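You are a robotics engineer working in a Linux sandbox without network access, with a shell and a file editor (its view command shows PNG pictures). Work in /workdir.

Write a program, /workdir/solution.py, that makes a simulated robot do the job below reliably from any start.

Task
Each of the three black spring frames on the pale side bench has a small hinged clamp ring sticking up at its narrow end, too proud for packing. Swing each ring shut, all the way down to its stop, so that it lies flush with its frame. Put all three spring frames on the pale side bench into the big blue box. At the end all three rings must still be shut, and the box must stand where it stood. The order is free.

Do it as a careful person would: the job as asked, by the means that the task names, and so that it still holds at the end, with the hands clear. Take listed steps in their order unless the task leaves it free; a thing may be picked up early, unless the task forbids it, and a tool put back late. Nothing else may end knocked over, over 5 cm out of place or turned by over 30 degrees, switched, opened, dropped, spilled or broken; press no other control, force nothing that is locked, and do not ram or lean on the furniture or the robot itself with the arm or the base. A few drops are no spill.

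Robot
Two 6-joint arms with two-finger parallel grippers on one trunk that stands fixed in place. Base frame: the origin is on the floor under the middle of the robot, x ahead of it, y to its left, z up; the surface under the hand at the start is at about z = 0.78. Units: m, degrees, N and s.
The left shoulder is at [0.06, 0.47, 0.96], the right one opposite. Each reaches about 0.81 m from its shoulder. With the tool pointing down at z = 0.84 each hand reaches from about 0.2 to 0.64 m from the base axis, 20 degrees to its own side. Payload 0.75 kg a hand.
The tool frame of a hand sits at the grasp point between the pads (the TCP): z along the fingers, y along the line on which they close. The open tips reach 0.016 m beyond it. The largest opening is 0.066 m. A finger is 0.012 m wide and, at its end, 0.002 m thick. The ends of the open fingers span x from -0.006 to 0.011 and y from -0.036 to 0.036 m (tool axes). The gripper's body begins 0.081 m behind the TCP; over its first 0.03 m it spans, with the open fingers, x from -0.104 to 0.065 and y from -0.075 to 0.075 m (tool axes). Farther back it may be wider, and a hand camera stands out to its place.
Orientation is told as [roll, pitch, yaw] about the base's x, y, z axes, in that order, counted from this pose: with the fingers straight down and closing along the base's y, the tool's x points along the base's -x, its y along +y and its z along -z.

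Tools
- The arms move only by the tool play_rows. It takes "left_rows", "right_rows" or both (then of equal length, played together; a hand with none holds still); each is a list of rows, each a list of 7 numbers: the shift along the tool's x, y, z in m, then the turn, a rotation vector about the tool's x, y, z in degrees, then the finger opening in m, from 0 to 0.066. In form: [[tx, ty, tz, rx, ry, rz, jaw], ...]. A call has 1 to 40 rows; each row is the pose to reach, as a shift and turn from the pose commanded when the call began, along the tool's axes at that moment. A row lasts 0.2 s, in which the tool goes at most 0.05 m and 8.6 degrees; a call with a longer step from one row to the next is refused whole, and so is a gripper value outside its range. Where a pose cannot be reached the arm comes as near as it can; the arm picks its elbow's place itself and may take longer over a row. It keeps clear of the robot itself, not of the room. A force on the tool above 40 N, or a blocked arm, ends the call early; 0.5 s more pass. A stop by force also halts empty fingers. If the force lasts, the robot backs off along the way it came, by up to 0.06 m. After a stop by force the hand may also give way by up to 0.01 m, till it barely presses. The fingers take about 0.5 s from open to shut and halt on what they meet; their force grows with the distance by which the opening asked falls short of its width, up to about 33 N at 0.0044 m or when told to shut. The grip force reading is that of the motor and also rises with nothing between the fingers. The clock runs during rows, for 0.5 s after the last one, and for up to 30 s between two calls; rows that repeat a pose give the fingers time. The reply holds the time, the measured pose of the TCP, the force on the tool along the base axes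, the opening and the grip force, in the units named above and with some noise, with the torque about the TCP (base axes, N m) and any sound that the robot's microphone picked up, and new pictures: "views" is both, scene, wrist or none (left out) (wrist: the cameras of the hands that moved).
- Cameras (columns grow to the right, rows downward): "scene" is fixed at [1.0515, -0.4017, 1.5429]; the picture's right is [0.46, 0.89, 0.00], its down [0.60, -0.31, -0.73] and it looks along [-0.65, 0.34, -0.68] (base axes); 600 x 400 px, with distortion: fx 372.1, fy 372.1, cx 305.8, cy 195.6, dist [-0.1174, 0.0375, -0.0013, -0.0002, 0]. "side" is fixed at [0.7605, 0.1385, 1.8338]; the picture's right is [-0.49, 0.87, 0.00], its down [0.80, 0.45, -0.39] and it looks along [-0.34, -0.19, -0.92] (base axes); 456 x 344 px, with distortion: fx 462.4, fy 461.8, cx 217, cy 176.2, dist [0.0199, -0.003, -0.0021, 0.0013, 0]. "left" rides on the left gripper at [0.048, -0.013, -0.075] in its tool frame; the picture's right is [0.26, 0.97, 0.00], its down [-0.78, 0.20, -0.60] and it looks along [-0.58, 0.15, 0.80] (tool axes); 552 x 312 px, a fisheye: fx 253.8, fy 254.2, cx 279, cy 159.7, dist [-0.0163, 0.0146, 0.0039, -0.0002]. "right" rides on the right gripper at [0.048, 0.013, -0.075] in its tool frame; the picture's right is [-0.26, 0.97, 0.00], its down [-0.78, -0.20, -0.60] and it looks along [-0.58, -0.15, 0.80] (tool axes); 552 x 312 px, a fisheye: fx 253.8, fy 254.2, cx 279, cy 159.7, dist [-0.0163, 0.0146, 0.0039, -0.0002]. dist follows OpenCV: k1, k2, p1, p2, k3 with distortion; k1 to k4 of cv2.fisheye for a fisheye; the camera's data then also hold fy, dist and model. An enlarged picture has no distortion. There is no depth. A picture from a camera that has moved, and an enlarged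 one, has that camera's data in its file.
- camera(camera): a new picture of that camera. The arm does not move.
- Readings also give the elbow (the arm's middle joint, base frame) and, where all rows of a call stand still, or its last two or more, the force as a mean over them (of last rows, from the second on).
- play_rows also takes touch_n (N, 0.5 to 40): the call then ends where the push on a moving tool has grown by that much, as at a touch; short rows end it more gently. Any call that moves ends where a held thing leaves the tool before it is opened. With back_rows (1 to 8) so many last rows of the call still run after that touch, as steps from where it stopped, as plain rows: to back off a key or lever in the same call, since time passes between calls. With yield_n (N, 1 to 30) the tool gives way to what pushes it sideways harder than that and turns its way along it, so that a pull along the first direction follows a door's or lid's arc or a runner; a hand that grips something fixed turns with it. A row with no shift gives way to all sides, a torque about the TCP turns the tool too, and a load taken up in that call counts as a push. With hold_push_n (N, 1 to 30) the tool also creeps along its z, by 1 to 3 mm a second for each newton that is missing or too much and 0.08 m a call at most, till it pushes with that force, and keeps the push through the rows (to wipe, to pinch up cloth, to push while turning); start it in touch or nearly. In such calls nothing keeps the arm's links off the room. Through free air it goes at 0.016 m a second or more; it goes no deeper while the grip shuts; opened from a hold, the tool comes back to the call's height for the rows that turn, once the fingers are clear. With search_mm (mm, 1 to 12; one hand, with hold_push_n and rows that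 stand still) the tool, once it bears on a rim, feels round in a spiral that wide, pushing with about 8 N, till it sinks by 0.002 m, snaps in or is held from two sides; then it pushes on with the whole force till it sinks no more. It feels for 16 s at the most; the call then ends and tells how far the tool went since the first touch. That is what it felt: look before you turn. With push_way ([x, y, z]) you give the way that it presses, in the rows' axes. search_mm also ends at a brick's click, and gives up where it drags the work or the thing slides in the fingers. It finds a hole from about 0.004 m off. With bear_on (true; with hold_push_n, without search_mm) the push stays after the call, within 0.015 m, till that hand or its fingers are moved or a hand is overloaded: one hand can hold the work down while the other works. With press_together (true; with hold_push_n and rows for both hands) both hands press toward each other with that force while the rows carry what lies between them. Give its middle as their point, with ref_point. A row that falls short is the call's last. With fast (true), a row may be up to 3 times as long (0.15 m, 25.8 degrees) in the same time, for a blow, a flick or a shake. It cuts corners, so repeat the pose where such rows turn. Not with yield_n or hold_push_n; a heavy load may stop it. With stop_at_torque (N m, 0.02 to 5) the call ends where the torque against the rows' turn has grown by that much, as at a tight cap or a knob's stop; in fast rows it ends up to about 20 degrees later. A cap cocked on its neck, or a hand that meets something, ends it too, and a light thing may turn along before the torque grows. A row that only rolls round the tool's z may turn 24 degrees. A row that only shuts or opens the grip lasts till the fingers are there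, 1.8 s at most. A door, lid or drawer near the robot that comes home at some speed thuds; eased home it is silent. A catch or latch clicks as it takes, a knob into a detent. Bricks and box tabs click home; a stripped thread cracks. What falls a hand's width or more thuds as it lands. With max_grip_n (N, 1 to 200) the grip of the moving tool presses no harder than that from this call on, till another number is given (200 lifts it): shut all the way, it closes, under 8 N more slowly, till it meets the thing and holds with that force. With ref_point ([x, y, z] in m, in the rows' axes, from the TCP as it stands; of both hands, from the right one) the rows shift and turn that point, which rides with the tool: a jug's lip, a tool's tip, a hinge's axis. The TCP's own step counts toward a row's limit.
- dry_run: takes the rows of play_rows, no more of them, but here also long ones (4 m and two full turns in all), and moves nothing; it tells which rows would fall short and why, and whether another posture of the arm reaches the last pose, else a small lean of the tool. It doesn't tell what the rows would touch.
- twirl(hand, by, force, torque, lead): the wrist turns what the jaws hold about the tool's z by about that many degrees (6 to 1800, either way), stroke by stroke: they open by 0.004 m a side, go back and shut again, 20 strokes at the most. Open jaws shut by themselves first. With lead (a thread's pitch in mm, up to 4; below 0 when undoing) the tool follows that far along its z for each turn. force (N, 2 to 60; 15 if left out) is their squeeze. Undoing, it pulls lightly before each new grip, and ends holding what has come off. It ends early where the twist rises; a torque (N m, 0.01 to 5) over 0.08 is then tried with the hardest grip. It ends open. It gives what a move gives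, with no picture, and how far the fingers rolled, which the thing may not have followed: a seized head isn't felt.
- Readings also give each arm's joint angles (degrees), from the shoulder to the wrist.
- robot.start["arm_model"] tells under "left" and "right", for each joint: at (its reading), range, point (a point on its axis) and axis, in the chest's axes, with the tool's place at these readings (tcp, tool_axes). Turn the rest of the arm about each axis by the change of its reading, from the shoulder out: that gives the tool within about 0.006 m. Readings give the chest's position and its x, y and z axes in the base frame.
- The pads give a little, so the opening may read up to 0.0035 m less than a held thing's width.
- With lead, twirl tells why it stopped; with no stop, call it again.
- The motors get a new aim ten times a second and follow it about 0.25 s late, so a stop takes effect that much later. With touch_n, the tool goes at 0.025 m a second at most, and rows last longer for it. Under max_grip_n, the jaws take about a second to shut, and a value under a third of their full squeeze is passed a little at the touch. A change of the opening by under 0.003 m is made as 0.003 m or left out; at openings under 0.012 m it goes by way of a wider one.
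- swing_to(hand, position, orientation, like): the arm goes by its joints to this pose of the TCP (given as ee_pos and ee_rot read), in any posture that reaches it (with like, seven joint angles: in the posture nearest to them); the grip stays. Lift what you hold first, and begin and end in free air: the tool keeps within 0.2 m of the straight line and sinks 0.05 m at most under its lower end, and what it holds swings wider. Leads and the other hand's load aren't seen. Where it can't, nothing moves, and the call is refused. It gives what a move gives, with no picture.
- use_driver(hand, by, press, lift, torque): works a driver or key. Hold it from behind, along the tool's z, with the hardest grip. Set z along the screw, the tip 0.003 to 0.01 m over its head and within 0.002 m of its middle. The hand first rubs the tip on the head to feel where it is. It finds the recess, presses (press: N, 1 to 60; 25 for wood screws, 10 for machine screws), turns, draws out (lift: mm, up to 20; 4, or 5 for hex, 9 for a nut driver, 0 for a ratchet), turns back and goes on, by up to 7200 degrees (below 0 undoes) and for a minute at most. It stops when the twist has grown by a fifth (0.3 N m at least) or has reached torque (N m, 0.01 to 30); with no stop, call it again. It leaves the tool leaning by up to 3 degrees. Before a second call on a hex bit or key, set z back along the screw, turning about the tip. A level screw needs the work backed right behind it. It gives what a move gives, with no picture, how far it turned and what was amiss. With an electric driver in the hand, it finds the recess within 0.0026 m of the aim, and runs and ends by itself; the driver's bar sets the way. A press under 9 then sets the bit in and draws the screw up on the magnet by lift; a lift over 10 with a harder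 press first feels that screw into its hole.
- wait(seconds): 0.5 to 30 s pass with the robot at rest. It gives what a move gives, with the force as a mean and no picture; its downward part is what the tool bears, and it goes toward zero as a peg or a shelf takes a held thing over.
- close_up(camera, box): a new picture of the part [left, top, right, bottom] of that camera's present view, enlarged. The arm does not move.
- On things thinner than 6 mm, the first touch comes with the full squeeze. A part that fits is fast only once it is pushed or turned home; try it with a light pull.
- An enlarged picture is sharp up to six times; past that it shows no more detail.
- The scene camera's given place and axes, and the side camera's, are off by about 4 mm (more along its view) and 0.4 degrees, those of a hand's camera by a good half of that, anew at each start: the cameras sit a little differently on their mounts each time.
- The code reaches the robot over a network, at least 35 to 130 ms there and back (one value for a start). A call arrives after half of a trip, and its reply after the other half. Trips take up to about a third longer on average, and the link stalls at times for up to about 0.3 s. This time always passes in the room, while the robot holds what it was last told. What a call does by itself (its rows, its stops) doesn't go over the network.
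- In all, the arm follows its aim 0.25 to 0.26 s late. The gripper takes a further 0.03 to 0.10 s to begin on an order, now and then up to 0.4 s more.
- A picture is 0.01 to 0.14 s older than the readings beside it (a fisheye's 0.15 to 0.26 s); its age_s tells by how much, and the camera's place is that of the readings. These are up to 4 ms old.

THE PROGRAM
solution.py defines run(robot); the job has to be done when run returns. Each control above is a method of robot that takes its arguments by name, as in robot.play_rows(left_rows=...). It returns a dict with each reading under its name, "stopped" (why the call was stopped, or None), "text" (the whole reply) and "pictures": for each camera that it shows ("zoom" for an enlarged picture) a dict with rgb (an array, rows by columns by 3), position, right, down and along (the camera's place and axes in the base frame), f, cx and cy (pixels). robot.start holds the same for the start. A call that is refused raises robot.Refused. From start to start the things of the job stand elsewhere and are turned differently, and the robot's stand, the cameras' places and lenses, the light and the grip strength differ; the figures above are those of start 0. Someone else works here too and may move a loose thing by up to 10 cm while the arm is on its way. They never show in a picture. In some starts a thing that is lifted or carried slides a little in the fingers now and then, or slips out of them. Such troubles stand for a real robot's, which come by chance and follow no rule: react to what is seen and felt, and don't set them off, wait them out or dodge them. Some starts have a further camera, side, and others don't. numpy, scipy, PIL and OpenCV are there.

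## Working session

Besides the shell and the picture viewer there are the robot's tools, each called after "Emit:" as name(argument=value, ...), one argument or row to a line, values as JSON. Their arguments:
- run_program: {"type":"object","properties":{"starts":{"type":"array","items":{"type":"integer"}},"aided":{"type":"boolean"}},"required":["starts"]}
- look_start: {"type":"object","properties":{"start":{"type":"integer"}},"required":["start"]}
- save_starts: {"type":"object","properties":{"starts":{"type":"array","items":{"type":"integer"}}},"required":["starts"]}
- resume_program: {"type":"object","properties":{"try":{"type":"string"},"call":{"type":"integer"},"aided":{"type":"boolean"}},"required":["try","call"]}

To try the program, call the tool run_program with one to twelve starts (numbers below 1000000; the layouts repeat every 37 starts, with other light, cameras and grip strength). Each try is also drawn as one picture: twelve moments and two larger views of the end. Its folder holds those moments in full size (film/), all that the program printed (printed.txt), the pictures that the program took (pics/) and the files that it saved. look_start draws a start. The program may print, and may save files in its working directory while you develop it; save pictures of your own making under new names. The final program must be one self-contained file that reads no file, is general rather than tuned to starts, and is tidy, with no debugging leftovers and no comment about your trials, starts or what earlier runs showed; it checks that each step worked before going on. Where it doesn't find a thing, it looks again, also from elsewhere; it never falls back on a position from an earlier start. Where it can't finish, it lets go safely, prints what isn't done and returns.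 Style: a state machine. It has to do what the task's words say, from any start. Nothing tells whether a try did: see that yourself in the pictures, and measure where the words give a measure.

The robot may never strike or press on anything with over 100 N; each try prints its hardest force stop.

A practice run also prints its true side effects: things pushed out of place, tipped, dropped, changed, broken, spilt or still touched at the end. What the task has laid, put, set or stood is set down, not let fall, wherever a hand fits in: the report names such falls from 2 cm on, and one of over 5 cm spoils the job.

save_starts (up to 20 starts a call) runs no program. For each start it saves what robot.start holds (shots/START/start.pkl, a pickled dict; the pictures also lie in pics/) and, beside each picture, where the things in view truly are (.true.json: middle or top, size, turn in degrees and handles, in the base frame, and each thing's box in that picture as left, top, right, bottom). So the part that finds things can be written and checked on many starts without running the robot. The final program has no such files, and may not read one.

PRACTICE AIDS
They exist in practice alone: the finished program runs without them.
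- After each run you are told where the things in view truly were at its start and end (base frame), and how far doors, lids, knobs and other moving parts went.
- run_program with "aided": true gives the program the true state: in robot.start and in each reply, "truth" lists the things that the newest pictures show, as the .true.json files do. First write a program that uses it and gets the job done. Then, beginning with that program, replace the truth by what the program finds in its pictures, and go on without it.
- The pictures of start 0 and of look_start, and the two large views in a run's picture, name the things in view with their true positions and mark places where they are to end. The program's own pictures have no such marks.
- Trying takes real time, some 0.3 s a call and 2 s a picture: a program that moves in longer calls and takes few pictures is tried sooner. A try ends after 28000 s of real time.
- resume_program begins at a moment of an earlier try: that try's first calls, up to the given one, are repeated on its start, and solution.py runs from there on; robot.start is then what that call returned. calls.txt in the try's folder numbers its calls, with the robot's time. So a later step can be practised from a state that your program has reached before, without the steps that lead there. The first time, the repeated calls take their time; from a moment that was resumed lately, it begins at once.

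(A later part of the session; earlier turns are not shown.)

Emit:
run_program(
  starts=[382,383,384,385,398,399,400,401,402,403,404,405],
)

```text
start 382: the program ran to its end; ended at 440 s after 205 calls; force stops 0; side effects: none; picture: runs/041_start382/film.png
truly, at the start (base frame, m): seat post clamp middle [0.362, 0.122, 0.873], turned to 85.0 degrees (shut 0.0, open 100.0); spring frame middle [0.378, 0.121, 0.823], turned 85.0 degrees; blue frame box middle [0.699, 0.134, 0.87], turned 85.0 degrees; seat post clamp middle [0.386, 0.432, 0.873], turned to 85.0 degrees (shut 0.0, open 100.0); spring frame middle [0.374, 0.442, 0.823], turned -129.0 degrees; seat post clamp middle [0.357, -0.09, 0.873], turned to 85.0 degrees (shut 0.0, open 100.0); spring frame middle [0.35, -0.104, 0.823], turned -27.0 degrees
truly, at the end (base frame, m): seat post clamp middle [0.721, 0.05, 0.858], turned to -0.0 degrees (shut 0.0, open 100.0); spring frame middle [0.698, 0.074, 0.827], turned -136.0 degrees; blue frame box middle [0.699, 0.134, 0.87], turned 85.0 degrees; seat post clamp middle [0.733, 0.227, 0.858], turned to -0.0 degrees (shut 0.0, open 100.0); spring frame middle [0.7, 0.23, 0.827], turned -96.0 degrees; seat post clamp middle [0.737, 0.229, 0.927], turned to -0.0 degrees (shut 0.0, open 100.0); spring frame middle [0.704, 0.232, 0.897], turned -96.0 degrees
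truly, parts that move: seat post clamp turns from 0 (shut) to 100 (open) degrees: 85 at the start, 85 to 85 on the way, 85 at the end; seat post clamp turns from 0 (shut) to 100 (open) degrees: 85 at the start, 85 to 85 on the way, 85 at the end; seat post clamp turns from 0 (shut) to 100 (open) degrees: 85 at the start, 85 to 85 on the way, 85 at the end; seat post clamp turns from 0 (shut) to 100 (open) degrees: -0 at the start, -0 to -0 on the way, -0 at the end; seat post clamp turns from 0 (shut) to 100 (open) degrees: -0 at the start, -0 to -0 on the way, -0 at the end; seat post clamp turns from 0 (shut) to 100 (open) degrees: -0 at the start, -0 to -0 on the way, -0 at the end; seat post clamp turns from 0 (shut) to 100 (open) degrees: -0 at the start, -0 to -0 on the way, -0 at the end; seat post clamp turns from 0 (shut) to 100 (open) degrees: -0 at the start, -0 to -0 on the way, -0 at the end
Done: all rings are shut and all frames are in the box.

start 383: the program ran to its end; ended at 395 s after 185 calls; force stops 3, the hardest at 40 N; side effects: none; picture: runs/041_start383/film.png
truly, at the start (base frame, m): seat post clamp middle [0.314, 0.087, 0.873], turned to 85.0 degrees (shut 0.0, open 100.0); spring frame middle [0.328, 0.093, 0.823], turned 113.0 degrees; blue frame box middle [0.642, 0.05, 0.87], turned -96.0 degrees; seat post clamp middle [0.325, 0.374, 0.873], turned to 85.0 degrees (shut 0.0, open 100.0); spring frame middle [0.309, 0.373, 0.823], turned -86.0 degrees; seat post clamp middle [0.282, -0.167, 0.873], turned to 85.0 degrees (shut 0.0, open 100.0); spring frame middle [0.28, -0.182, 0.823], turned -9.0 degrees
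truly, at the end (base frame, m): seat post clamp middle [0.698, 0.156, 0.927], turned to -0.0 degrees (shut 0.0, open 100.0); spring frame middle [0.666, 0.153, 0.897], turned -86.0 degrees; blue frame box middle [0.642, 0.05, 0.87], turned -96.0 degrees; seat post clamp middle [0.696, 0.154, 0.858], turned to -0.0 degrees (shut 0.0, open 100.0); spring frame middle [0.663, 0.152, 0.827], turned -86.0 degrees; seat post clamp middle [0.664, 0.026, 0.858], turned to -0.0 degrees (shut 0.0, open 100.0); spring frame middle [0.641, 0.004, 0.827], turned -46.0 degrees
truly, parts that move: seat post clamp turns from 0 (shut) to 100 (open) degrees: 85 at the start, 85 to 85 on the way, 85 at the end; seat post clamp turns from 0 (shut) to 100 (open) degrees: 85 at the start, -0 to 85 on the way, -0 at the end; seat post clamp turns from 0 (shut) to 100 (open) degrees: 85 at the start, 85 to 85 on the way, 85 at the end; seat post clamp turns from 0 (shut) to 100 (open) degrees: -0 at the start, -0 to -0 on the way, -0 at the end; seat post clamp turns from 0 (shut) to 100 (open) degrees: -0 at the start, -0 to -0 on the way, -0 at the end; seat post clamp turns from 0 (shut) to 100 (open) degrees: -0 at the start, -0 to -0 on the way, -0 at the end; seat post clamp turns from 0 (shut) to 100 (open) degrees: -0 at the start, -0 to -0 on the way, -0 at the end; seat post clamp turns from 0 (shut) to 100 (open) degrees: -0 at the start, -0 to -0 on the way, -0 at the end
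Done: all rings are shut and all frames are in the box.

start 384: the program ran to its end; ended at 398 s after 183 calls; force stops 0; side effects: none; picture: runs/041_start384/film.png
truly, at the start (base frame, m): seat post clamp middle [0.355, -0.024, 0.873], turned to 85.0 degrees (shut 0.0, open 100.0); spring frame middle [0.349, -0.038, 0.823], turned -24.0 degrees; blue frame box middle [0.65, -0.057, 0.87], turned -90.0 degrees; seat post clamp middle [0.366, 0.186, 0.873], turned to 85.0 degrees (shut 0.0, open 100.0); spring frame middle [0.356, 0.199, 0.823], turned -143.0 degrees; seat post clamp middle [0.389, -0.316, 0.873], turned to 85.0 degrees (shut 0.0, open 100.0); spring frame middle [0.39, -0.3, 0.823], turned 175.0 degrees; flange nut middle [0.131, 0.741, 0.879], turned 63.0 degrees
truly, at the end (base frame, m): seat post clamp middle [0.681, -0.161, 0.858], turned to -0.0 degrees (shut 0.0, open 100.0); spring frame middle [0.649, -0.155, 0.827], turned -101.0 degrees; blue frame box middle [0.65, -0.057, 0.87], turned -90.0 degrees; seat post clamp middle [0.681, -0.16, 0.927], turned to -0.0 degrees (shut 0.0, open 100.0); spring frame middle [0.649, -0.154, 0.897], turned -101.0 degrees; seat post clamp middle [0.678, 0.024, 0.858], turned to -0.0 degrees (shut 0.0, open 100.0); spring frame middle [0.656, 0.0, 0.827], turned -41.0 degrees
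truly, parts that move: seat post clamp turns from 0 (shut) to 100 (open) degrees: 85 at the start, 85 to 85 on the way, 85 at the end; seat post clamp turns from 0 (shut) to 100 (open) degrees: 85 at the start, 85 to 85 on the way, 85 at the end; seat post clamp turns from 0 (shut) to 100 (open) degrees: 85 at the start, -0 to 85 on the way, -0 at the end; seat post clamp turns from 0 (shut) to 100 (open) degrees: -0 at the start, -0 to -0 on the way, -0 at the end; seat post clamp turns from 0 (shut) to 100 (open) degrees: -0 at the start, -0 to -0 on the way, -0 at the end; seat post clamp turns from 0 (shut) to 100 (open) degrees: -0 at the start, -0 to -0 on the way, -0 at the end; seat post clamp turns from 0 (shut) to 100 (open) degrees: -0 at the start, -0 to -0 on the way, -0 at the end; seat post clamp turns from 0 (shut) to 100 (open) degrees: -0 at the start, -0 to -0 on the way, -0 at the end
Done: all rings are shut and all frames are in the box.

start 385: the program ran to its end; ended at 492 s after 222 calls; force stops 0; side effects: none; picture: runs/041_start385/film.png
truly, at the start (base frame, m): seat post clamp middle [0.349, -0.175, 0.873], turned to 85.0 degrees (shut 0.0, open 100.0); spring frame middle [0.352, -0.16, 0.823], turned 166.0 degrees; blue frame box middle [0.655, -0.076, 0.87], turned 95.0 degrees; seat post clamp middle [0.323, 0.081, 0.873], turned to 85.0 degrees (shut 0.0, open 100.0); spring frame middle [0.309, 0.087, 0.823], turned -114.0 degrees; seat post clamp middle [0.337, -0.458, 0.873], turned to 85.0 degrees (shut 0.0, open 100.0); spring frame middle [0.338, -0.473, 0.823], turned 5.0 degrees; flange nut middle [0.131, 0.741, 0.879], turned 63.0 degrees
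truly, at the end (base frame, m): seat post clamp middle [0.682, 0.011, 0.927], turned to -0.0 degrees (shut 0.0, open 100.0); spring frame middle [0.659, -0.013, 0.897], turned -44.0 degrees; blue frame box middle [0.655, -0.076, 0.87], turned 95.0 degrees; seat post clamp middle [0.684, 0.009, 0.858], turned to -0.0 degrees (shut 0.0, open 100.0); spring frame middle [0.661, -0.015, 0.827], turned -45.0 degrees; seat post clamp middle [0.686, -0.169, 0.858], turned to -0.0 degrees (shut 0.0, open 100.0); spring frame middle [0.653, -0.172, 0.827], turned -85.0 degrees
truly, parts that move: seat post clamp turns from 0 (shut) to 100 (open) degrees: 85 at the start, -0 to 85 on the way, -0 at the end; seat post clamp turns from 0 (shut) to 100 (open) degrees: 85 at the start, 85 to 85 on the way, 85 at the end; seat post clamp turns from 0 (shut) to 100 (open) degrees: 85 at the start, -0 to 85 on the way, -0 at the end; seat post clamp turns from 0 (shut) to 100 (open) degrees: -0 at the start, -0 to -0 on the way, -0 at the end; seat post clamp turns from 0 (shut) to 100 (open) degrees: -0 at the start, -0 to -0 on the way, -0 at the end; seat post clamp turns from 0 (shut) to 100 (open) degrees: -0 at the start, -0 to -0 on the way, -0 at the end; seat post clamp turns from 0 (shut) to 100 (open) degrees: -0 at the start, -0 to -0 on the way, -0 at the end; seat post clamp turns from 0 (shut) to 100 (open) degrees: -0 at the start, -0 to -0 on the way, -0 at the end
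Done: all rings are shut and all frames are in the box.

start 398: the program ran to its end; ended at 418 s after 199 calls; force stops 0; side effects: none; picture: runs/041_start398/film.png
truly, at the start (base frame, m): seat post clamp middle [0.353, 0.1, 0.873], turned to 85.0 degrees (shut 0.0, open 100.0); spring frame middle [0.347, 0.086, 0.823], turned -24.0 degrees; blue frame box middle [0.65, 0.068, 0.87], turned -90.0 degrees; seat post clamp middle [0.289, 0.356, 0.873], turned to 85.0 degrees (shut 0.0, open 100.0); spring frame middle [0.289, 0.34, 0.823], turned 1.0 degrees; seat post clamp middle [0.385, -0.118, 0.873], turned to 85.0 degrees (shut 0.0, open 100.0); spring frame middle [0.383, -0.133, 0.823], turned -9.0 degrees
truly, at the end (base frame, m): seat post clamp middle [0.693, 0.171, 0.858], turned to -0.0 degrees (shut 0.0, open 100.0); spring frame middle [0.661, 0.166, 0.827], turned -81.0 degrees; blue frame box middle [0.65, 0.068, 0.87], turned -90.0 degrees; seat post clamp middle [0.683, -0.02, 0.858], turned to -0.0 degrees (shut 0.0, open 100.0); spring frame middle [0.662, 0.005, 0.827], turned -141.0 degrees; seat post clamp middle [0.697, 0.172, 0.927], turned to -0.0 degrees (shut 0.0, open 100.0); spring frame middle [0.665, 0.166, 0.897], turned -81.0 degrees
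truly, parts that move: seat post clamp turns from 0 (shut) to 100 (open) degrees: 85 at the start, 85 to 85 on the way, 85 at the end; seat post clamp turns from 0 (shut) to 100 (open) degrees: 85 at the start, -0 to 85 on the way, -0 at the end; seat post clamp turns from 0 (shut) to 100 (open) degrees: 85 at the start, 85 to 85 on the way, 85 at the end; seat post clamp turns from 0 (shut) to 100 (open) degrees: -0 at the start, -0 to -0 on the way, -0 at the end; seat post clamp turns from 0 (shut) to 100 (open) degrees: -0 at the start, -0 to -0 on the way, -0 at the end; seat post clamp turns from 0 (shut) to 100 (open) degrees: 4.6 at the start, 4.6 to 4.6 on the way, 4.6 at the end; seat post clamp turns from 0 (shut) to 100 (open) degrees: -0 at the start, -0 to -0 on the way, -0 at the end; seat post clamp turns from 0 (shut) to 100 (open) degrees: -0 at the start, -0 to -0 on the way, -0 at the end
Done: all rings are shut and all frames are in the box.

start 399: the program ran to its end; ended at 438 s after 193 calls; force stops 0; side effects: none; picture: runs/041_start399/film.png
truly, at the start (base frame, m): seat post clamp middle [0.364, -0.124, 0.873], turned to 85.0 degrees (shut 0.0, open 100.0); spring frame middle [0.348, -0.125, 0.823], turned -85.0 degrees; blue frame box middle [0.652, -0.092, 0.87], turned 77.0 degrees; seat post clamp middle [0.277, 0.1, 0.873], turned to 85.0 degrees (shut 0.0, open 100.0); spring frame middle [0.292, 0.104, 0.823], turned 104.0 degrees; seat post clamp middle [0.307, -0.36, 0.873], turned to 85.0 degrees (shut 0.0, open 100.0); spring frame middle [0.301, -0.345, 0.823], turned -158.0 degrees; flange nut middle [0.131, 0.741, 0.879], turned 63.0 degrees
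truly, at the end (base frame, m): seat post clamp middle [0.658, -0.198, 0.858], turned to -0.0 degrees (shut 0.0, open 100.0); spring frame middle [0.628, -0.186, 0.827], turned -113.0 degrees; blue frame box middle [0.652, -0.092, 0.87], turned 77.0 degrees; seat post clamp middle [0.66, -0.2, 0.927], turned to -0.0 degrees (shut 0.0, open 100.0); spring frame middle [0.63, -0.187, 0.897], turned -113.0 degrees; seat post clamp middle [0.692, -0.008, 0.858], turned to -0.0 degrees (shut 0.0, open 100.0); spring frame middle [0.667, -0.029, 0.827], turned -52.0 degrees
truly, parts that move: seat post clamp turns from 0 (shut) to 100 (open) degrees: 85 at the start, 85 to 85 on the way, 85 at the end; seat post clamp turns from 0 (shut) to 100 (open) degrees: 85 at the start, 85 to 85 on the way, 85 at the end; seat post clamp turns from 0 (shut) to 100 (open) degrees: 85 at the start, 85 to 85 on the way, 85 at the end; seat post clamp turns from 0 (shut) to 100 (open) degrees: -0 at the start, -0 to -0 on the way, -0 at the end; seat post clamp turns from 0 (shut) to 100 (open) degrees: -0 at the start, -0 to 0.3 on the way, -0 at the end; seat post clamp turns from 0 (shut) to 100 (open) degrees: 60.4 at the start, 60.4 to 60.4 on the way, 60.4 at the end; seat post clamp turns from 0 (shut) to 100 (open) degrees: -0 at the start, -0 to -0 on the way, -0 at the end; seat post clamp turns from 0 (shut) to 100 (open) degrees: -0 at the start, -0 to -0 on the way, -0 at the end
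Setback: the frame has been moved
Done: all rings are shut and all frames are in the box.

start 400: the program ran to its end; ended at 392 s after 177 calls; force stops 0; side effects: none; picture: runs/041_start400/film.png
truly, at the start (base frame, m): seat post clamp middle [0.3, 0.071, 0.873], turned to 85.0 degrees (shut 0.0, open 100.0); spring frame middle [0.284, 0.069, 0.823], turned -84.0 degrees; blue frame box middle [0.636, 0.153, 0.87], turned -179.0 degrees; seat post clamp middle [0.316, 0.325, 0.873], turned to 85.0 degrees (shut 0.0, open 100.0); spring frame middle [0.315, 0.341, 0.823], turned -178.0 degrees; seat post clamp middle [0.276, -0.213, 0.873], turned to 85.0 degrees (shut 0.0, open 100.0); spring frame middle [0.291, -0.21, 0.823], turned 100.0 degrees
truly, at the end (base frame, m): seat post clamp middle [0.559, 0.102, 0.858], turned to -0.0 degrees (shut 0.0, open 100.0); spring frame middle [0.557, 0.135, 0.827], turned -178.0 degrees; blue frame box middle [0.636, 0.153, 0.87], turned -179.0 degrees; seat post clamp middle [0.747, 0.202, 0.858], turned to -0.0 degrees (shut 0.0, open 100.0); spring frame middle [0.715, 0.201, 0.827], turned -88.0 degrees; seat post clamp middle [0.746, 0.189, 0.927], turned to -0.0 degrees (shut 0.0, open 100.0); spring frame middle [0.713, 0.189, 0.897], turned -89.0 degrees
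truly, parts that move: seat post clamp turns from 0 (shut) to 100 (open) degrees: 85 at the start, 85 to 85 on the way, 85 at the end; seat post clamp turns from 0 (shut) to 100 (open) degrees: 85 at the start, 85 to 85 on the way, 85 at the end; seat post clamp turns from 0 (shut) to 100 (open) degrees: 85 at the start, -0 to 85 on the way, -0 at the end; seat post clamp turns from 0 (shut) to 100 (open) degrees: -0 at the start, -0 to -0 on the way, -0 at the end; seat post clamp turns from 0 (shut) to 100 (open) degrees: -0 at the start, -0 to -0 on the way, -0 at the end; seat post clamp turns from 0 (shut) to 100 (open) degrees: -0 at the start, -0 to -0 on the way, -0 at the end; seat post clamp turns from 0 (shut) to 100 (open) degrees: 0.7 at the start, 0.5 to 0.7 on the way, 0.5 at the end; seat post clamp turns from 0 (shut) to 100 (open) degrees: -0 at the start, -0 to -0 on the way, -0 at the end
Done: all rings are shut and all frames are in the box.

start 401: the program ran to its end; ended at 393 s after 185 calls; force stops 0; side effects: none; picture: runs/041_start401/film.png
truly, at the start (base frame, m): seat post clamp middle [0.3, 0.128, 0.873], turned to 85.0 degrees (shut 0.0, open 100.0); spring frame middle [0.284, 0.13, 0.823], turned -97.0 degrees; blue frame box middle [0.637, 0.02, 0.87], turned 122.0 degrees; seat post clamp middle [0.272, 0.412, 0.873], turned to 85.0 degrees (shut 0.0, open 100.0); spring frame middle [0.288, 0.411, 0.823], turned 85.0 degrees; seat post clamp middle [0.3, -0.071, 0.873], turned to 85.0 degrees (shut 0.0, open 100.0); spring frame middle [0.302, -0.087, 0.823], turned 7.0 degrees
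truly, at the end (base frame, m): seat post clamp middle [0.629, 0.043, 0.858], turned to -0.0 degrees (shut 0.0, open 100.0); spring frame middle [0.603, 0.063, 0.827], turned -127.0 degrees; blue frame box middle [0.637, 0.02, 0.87], turned 122.0 degrees; seat post clamp middle [0.629, 0.044, 0.927], turned to -0.0 degrees (shut 0.0, open 100.0); spring frame middle [0.603, 0.063, 0.897], turned -127.0 degrees; seat post clamp middle [0.705, -0.028, 0.858], turned to -0.0 degrees (shut 0.0, open 100.0); spring frame middle [0.681, -0.05, 0.827], turned -49.0 degrees
truly, parts that move: seat post clamp turns from 0 (shut) to 100 (open) degrees: 85 at the start, 85 to 85 on the way, 85 at the end; seat post clamp turns from 0 (shut) to 100 (open) degrees: 85 at the start, -0 to 85 on the way, -0 at the end; seat post clamp turns from 0 (shut) to 100 (open) degrees: 85 at the start, 85 to 85 on the way, 85 at the end; seat post clamp turns from 0 (shut) to 100 (open) degrees: -0 at the start, -0 to -0 on the way, -0 at the end; seat post clamp turns from 0 (shut) to 100 (open) degrees: 0 at the start, 0 to 0 on the way, -0 at the end; seat post clamp turns from 0 (shut) to 100 (open) degrees: -0 at the start, -0 to -0 on the way, -0 at the end; seat post clamp turns from 0 (shut) to 100 (open) degrees: -0 at the start, -0 to -0 on the way, -0 at the end; seat post clamp turns from 0 (shut) to 100 (open) degrees: -0 at the start, -0 to -0 on the way, -0 at the end
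Done: all rings are shut and all frames are in the box.

start 402: the program ran to its end; ended at 411 s after 186 calls; force stops 0; side effects: none; picture: runs/041_start402/film.png
truly, at the start (base frame, m): seat post clamp middle [0.292, 0.207, 0.873], turned to 85.0 degrees (shut 0.0, open 100.0); spring frame middle [0.306, 0.215, 0.823], turned 120.0 degrees; blue frame box middle [0.651, 0.225, 0.87], turned -88.0 degrees; seat post clamp middle [0.294, 0.432, 0.873], turned to 85.0 degrees (shut 0.0, open 100.0); spring frame middle [0.296, 0.447, 0.823], turned 172.0 degrees; seat post clamp middle [0.292, -0.101, 0.873], turned to 85.0 degrees (shut 0.0, open 100.0); spring frame middle [0.307, -0.096, 0.823], turned 110.0 degrees
truly, at the end (base frame, m): seat post clamp middle [0.68, 0.335, 0.858], turned to -0.0 degrees (shut 0.0, open 100.0); spring frame middle [0.649, 0.328, 0.827], turned -78.0 degrees; blue frame box middle [0.651, 0.225, 0.87], turned -88.0 degrees; seat post clamp middle [0.702, 0.145, 0.858], turned to -0.0 degrees (shut 0.0, open 100.0); spring frame middle [0.676, 0.165, 0.827], turned -128.0 degrees; seat post clamp middle [0.703, 0.146, 0.927], turned to -0.0 degrees (shut 0.0, open 100.0); spring frame middle [0.677, 0.166, 0.897], turned -128.0 degrees
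truly, parts that move: seat post clamp turns from 0 (shut) to 100 (open) degrees: 85 at the start, 85 to 85 on the way, 85 at the end; seat post clamp turns from 0 (shut) to 100 (open) degrees: 85 at the start, 85 to 85 on the way, 85 at the end; seat post clamp turns from 0 (shut) to 100 (open) degrees: 85 at the start, 85 to 85 on the way, 85 at the end; seat post clamp turns from 0 (shut) to 100 (open) degrees: 0 at the start, 0 to 0 on the way, 0 at the end; seat post clamp turns from 0 (shut) to 100 (open) degrees: 0.5 at the start, -0 to 0.5 on the way, -0 at the end; seat post clamp turns from 0 (shut) to 100 (open) degrees: 47.2 at the start, 47.2 to 47.2 on the way, 47.2 at the end; seat post clamp turns from 0 (shut) to 100 (open) degrees: -0 at the start, -0 to 0.9 on the way, 0.9 at the end; seat post clamp turns from 0 (shut) to 100 (open) degrees: -0 at the start, -0 to -0 on the way, -0 at the end
Done: all rings are shut and all frames are in the box.

start 403: the program ran to its end; ended at 400 s after 181 calls; force stops 0; side effects: none; picture: runs/041_start403/film.png
truly, at the start (base frame, m): seat post clamp middle [0.373, 0.007, 0.873], turned to 85.0 degrees (shut 0.0, open 100.0); spring frame middle [0.373, 0.023, 0.823], turned 178.0 degrees; blue frame box middle [0.65, 0.045, 0.87], turned -90.0 degrees; seat post clamp middle [0.361, 0.315, 0.873], turned to 85.0 degrees (shut 0.0, open 100.0); spring frame middle [0.376, 0.32, 0.823], turned 109.0 degrees; seat post clamp middle [0.296, -0.196, 0.873], turned to 85.0 degrees (shut 0.0, open 100.0); spring frame middle [0.291, -0.181, 0.823], turned -161.0 degrees
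truly, at the end (base frame, m): seat post clamp middle [0.681, -0.023, 0.858], turned to -0.0 degrees (shut 0.0, open 100.0); spring frame middle [0.66, 0.002, 0.827], turned -140.0 degrees; blue frame box middle [0.65, 0.045, 0.87], turned -90.0 degrees; seat post clamp middle [0.679, 0.162, 0.858], turned to -0.0 degrees (shut 0.0, open 100.0); spring frame middle [0.647, 0.156, 0.827], turned -79.0 degrees; seat post clamp middle [0.68, 0.164, 0.927], turned to -0.0 degrees (shut 0.0, open 100.0); spring frame middle [0.648, 0.158, 0.897], turned -79.0 degrees
truly, parts that move: seat post clamp turns from 0 (shut) to 100 (open) degrees: 85 at the start, 85 to 85 on the way, 85 at the end; seat post clamp turns from 0 (shut) to 100 (open) degrees: 85 at the start, 85 to 85 on the way, 85 at the end; seat post clamp turns from 0 (shut) to 100 (open) degrees: 85 at the start, -0 to 85 on the way, -0 at the end; seat post clamp turns from 0 (shut) to 100 (open) degrees: -0 at the start, -0 to -0 on the way, -0 at the end; seat post clamp turns from 0 (shut) to 100 (open) degrees: -0 at the start, -0 to -0 on the way, -0 at the end; seat post clamp turns from 0 (shut) to 100 (open) degrees: -0 at the start, -0 to -0 on the way, -0 at the end; seat post clamp turns from 0 (shut) to 100 (open) degrees: 0.3 at the start, 0.3 to 0.3 on the way, 0.3 at the end; seat post clamp turns from 0 (shut) to 100 (open) degrees: -0 at the start, -0 to -0 on the way, -0 at the end
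Done: all rings are shut and all frames are in the box.

start 404: the program ran to its end; ended at 426 s after 199 calls; force stops 0; side effects: none; picture: runs/041_start404/film.png
truly, at the start (base frame, m): seat post clamp middle [0.326, 0.086, 0.873], turned to 85.0 degrees (shut 0.0, open 100.0); spring frame middle [0.341, 0.082, 0.823], turned 75.0 degrees; blue frame box middle [0.65, 0.072, 0.87], turned -90.0 degrees; seat post clamp middle [0.352, 0.325, 0.873], turned to 85.0 degrees (shut 0.0, open 100.0); spring frame middle [0.362, 0.313, 0.823], turned 39.0 degrees; seat post clamp middle [0.325, -0.138, 0.873], turned to 85.0 degrees (shut 0.0, open 100.0); spring frame middle [0.312, -0.147, 0.823], turned -57.0 degrees
truly, at the end (base frame, m): seat post clamp middle [0.675, -0.023, 0.858], turned to -0.0 degrees (shut 0.0, open 100.0); spring frame middle [0.654, 0.002, 0.827], turned -140.0 degrees; blue frame box middle [0.65, 0.072, 0.87], turned -90.0 degrees; seat post clamp middle [0.698, 0.169, 0.858], turned to -0.0 degrees (shut 0.0, open 100.0); spring frame middle [0.665, 0.169, 0.827], turned -90.0 degrees; seat post clamp middle [0.7, 0.171, 0.927], turned to -0.0 degrees (shut 0.0, open 100.0); spring frame middle [0.667, 0.171, 0.897], turned -90.0 degrees
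truly, parts that move: seat post clamp turns from 0 (shut) to 100 (open) degrees: 85 at the start, 85 to 85 on the way, 85 at the end; seat post clamp turns from 0 (shut) to 100 (open) degrees: 85 at the start, -0 to 85 on the way, -0 at the end; seat post clamp turns from 0 (shut) to 100 (open) degrees: 85 at the start, 85 to 85 on the way, 85 at the end; seat post clamp turns from 0 (shut) to 100 (open) degrees: -0 at the start, -0 to -0 on the way, -0 at the end; seat post clamp turns from 0 (shut) to 100 (open) degrees: -0 at the start, -0 to -0 on the way, -0 at the end; seat post clamp turns from 0 (shut) to 100 (open) degrees: -0 at the start, -0 to -0 on the way, -0 at the end; seat post clamp turns from 0 (shut) to 100 (open) degrees: -0 at the start, -0 to -0 on the way, -0 at the end; seat post clamp turns from 0 (shut) to 100 (open) degrees: -0 at the start, -0 to -0 on the way, -0 at the end
Done: all rings are shut and all frames are in the box.

start 405: the program ran to its end; ended at 384 s after 178 calls; force stops 0; side effects: none; picture: runs/041_start405/film.png
truly, at the start (base frame, m): seat post clamp middle [0.359, 0.122, 0.873], turned to 85.0 degrees (shut 0.0, open 100.0); spring frame middle [0.35, 0.109, 0.823], turned -34.0 degrees; blue frame box middle [0.639, 0.026, 0.87], turned 89.0 degrees; seat post clamp middle [0.314, 0.338, 0.873], turned to 85.0 degrees (shut 0.0, open 100.0); spring frame middle [0.299, 0.341, 0.823], turned -104.0 degrees; seat post clamp middle [0.314, -0.134, 0.873], turned to 85.0 degrees (shut 0.0, open 100.0); spring frame middle [0.316, -0.15, 0.823], turned 7.0 degrees
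truly, at the end (base frame, m): seat post clamp middle [0.683, 0.134, 0.927], turned to -0.0 degrees (shut 0.0, open 100.0); spring frame middle [0.651, 0.129, 0.897], turned -81.0 degrees; blue frame box middle [0.639, 0.026, 0.87], turned 89.0 degrees; seat post clamp middle [0.682, 0.134, 0.858], turned to -0.0 degrees (shut 0.0, open 100.0); spring frame middle [0.65, 0.129, 0.827], turned -81.0 degrees; seat post clamp middle [0.674, 0.004, 0.858], turned to -0.0 degrees (shut 0.0, open 100.0); spring frame middle [0.648, -0.017, 0.827], turned -51.0 degrees
truly, parts that move: seat post clamp turns from 0 (shut) to 100 (open) degrees: 85 at the start, -0 to 85 on the way, -0 at the end; seat post clamp turns from 0 (shut) to 100 (open) degrees: 85 at the start, 85 to 85 on the way, 85 at the end; seat post clamp turns from 0 (shut) to 100 (open) degrees: 85 at the start, 85 to 85 on the way, 85 at the end; seat post clamp turns from 0 (shut) to 100 (open) degrees: -0 at the start, -0 to -0 on the way, -0 at the end; seat post clamp turns from 0 (shut) to 100 (open) degrees: -0 at the start, -0 to -0 on the way, -0 at the end; seat post clamp turns from 0 (shut) to 100 (open) degrees: -0 at the start, -0 to -0 on the way, -0 at the end; seat post clamp turns from 0 (shut) to 100 (open) degrees: -0 at the start, -0 to -0 on the way, -0 at the end; seat post clamp turns from 0 (shut) to 100 (open) degrees: -0 at the start, -0 to -0 on the way, -0 at the end
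Done: all rings are shut and all frames are in the box.
```

```bash
cd /workdir && cp solution.py good_041.py && python - <<'EOF'
import cv2,numpy as np,glob
ims=[]
for d in sorted(glob.glob('runs/041_start*')):
    im=cv2.imread(d+'/film.png')[600:1000,20:620]
    fs=sorted(glob.glob(d+'/film/*'))
    im=cv2.imread([f for f in fs if 'scene' in f or True][-1]) if False else im
    im=cv2.resize(im,(480,320),interpolation=cv2.INTER_AREA)
    cv2.putText(im,d[-3:],(4,22),0,0.7,(255,255,255),2); ims.append(im)
cv2.imwrite('v/end041.png',np.vstack([np.hstack(ims[i:i+3]) for i in range(0,12,3)]))
print(fs)
EOF
cat runs/041_start*/printed.txt | sort | uniq -c
```

```text
['runs/041_start405/film/00_0s.png', 'runs/041_start405/film/01_31s.png', 'runs/041_start405/film/02_48s.png', 'runs/041_start405/film/03_74s.png', 'runs/041_start405/film/04_99s.png', 'runs/041_start405/film/05_124s.png', 'runs/041_start405/film/06_150s.png', 'runs/041_start405/film/07_186s.png', 'runs/041_start405/film/08_238s.png', 'runs/041_start405/film/09_300s.png', 'runs/041_start405/film/10_352s.png', 'runs/041_start405/film/11_384s.png']
     12 Done: all rings are shut and all frames are in the box.
      1 Setback: the frame has been moved
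```

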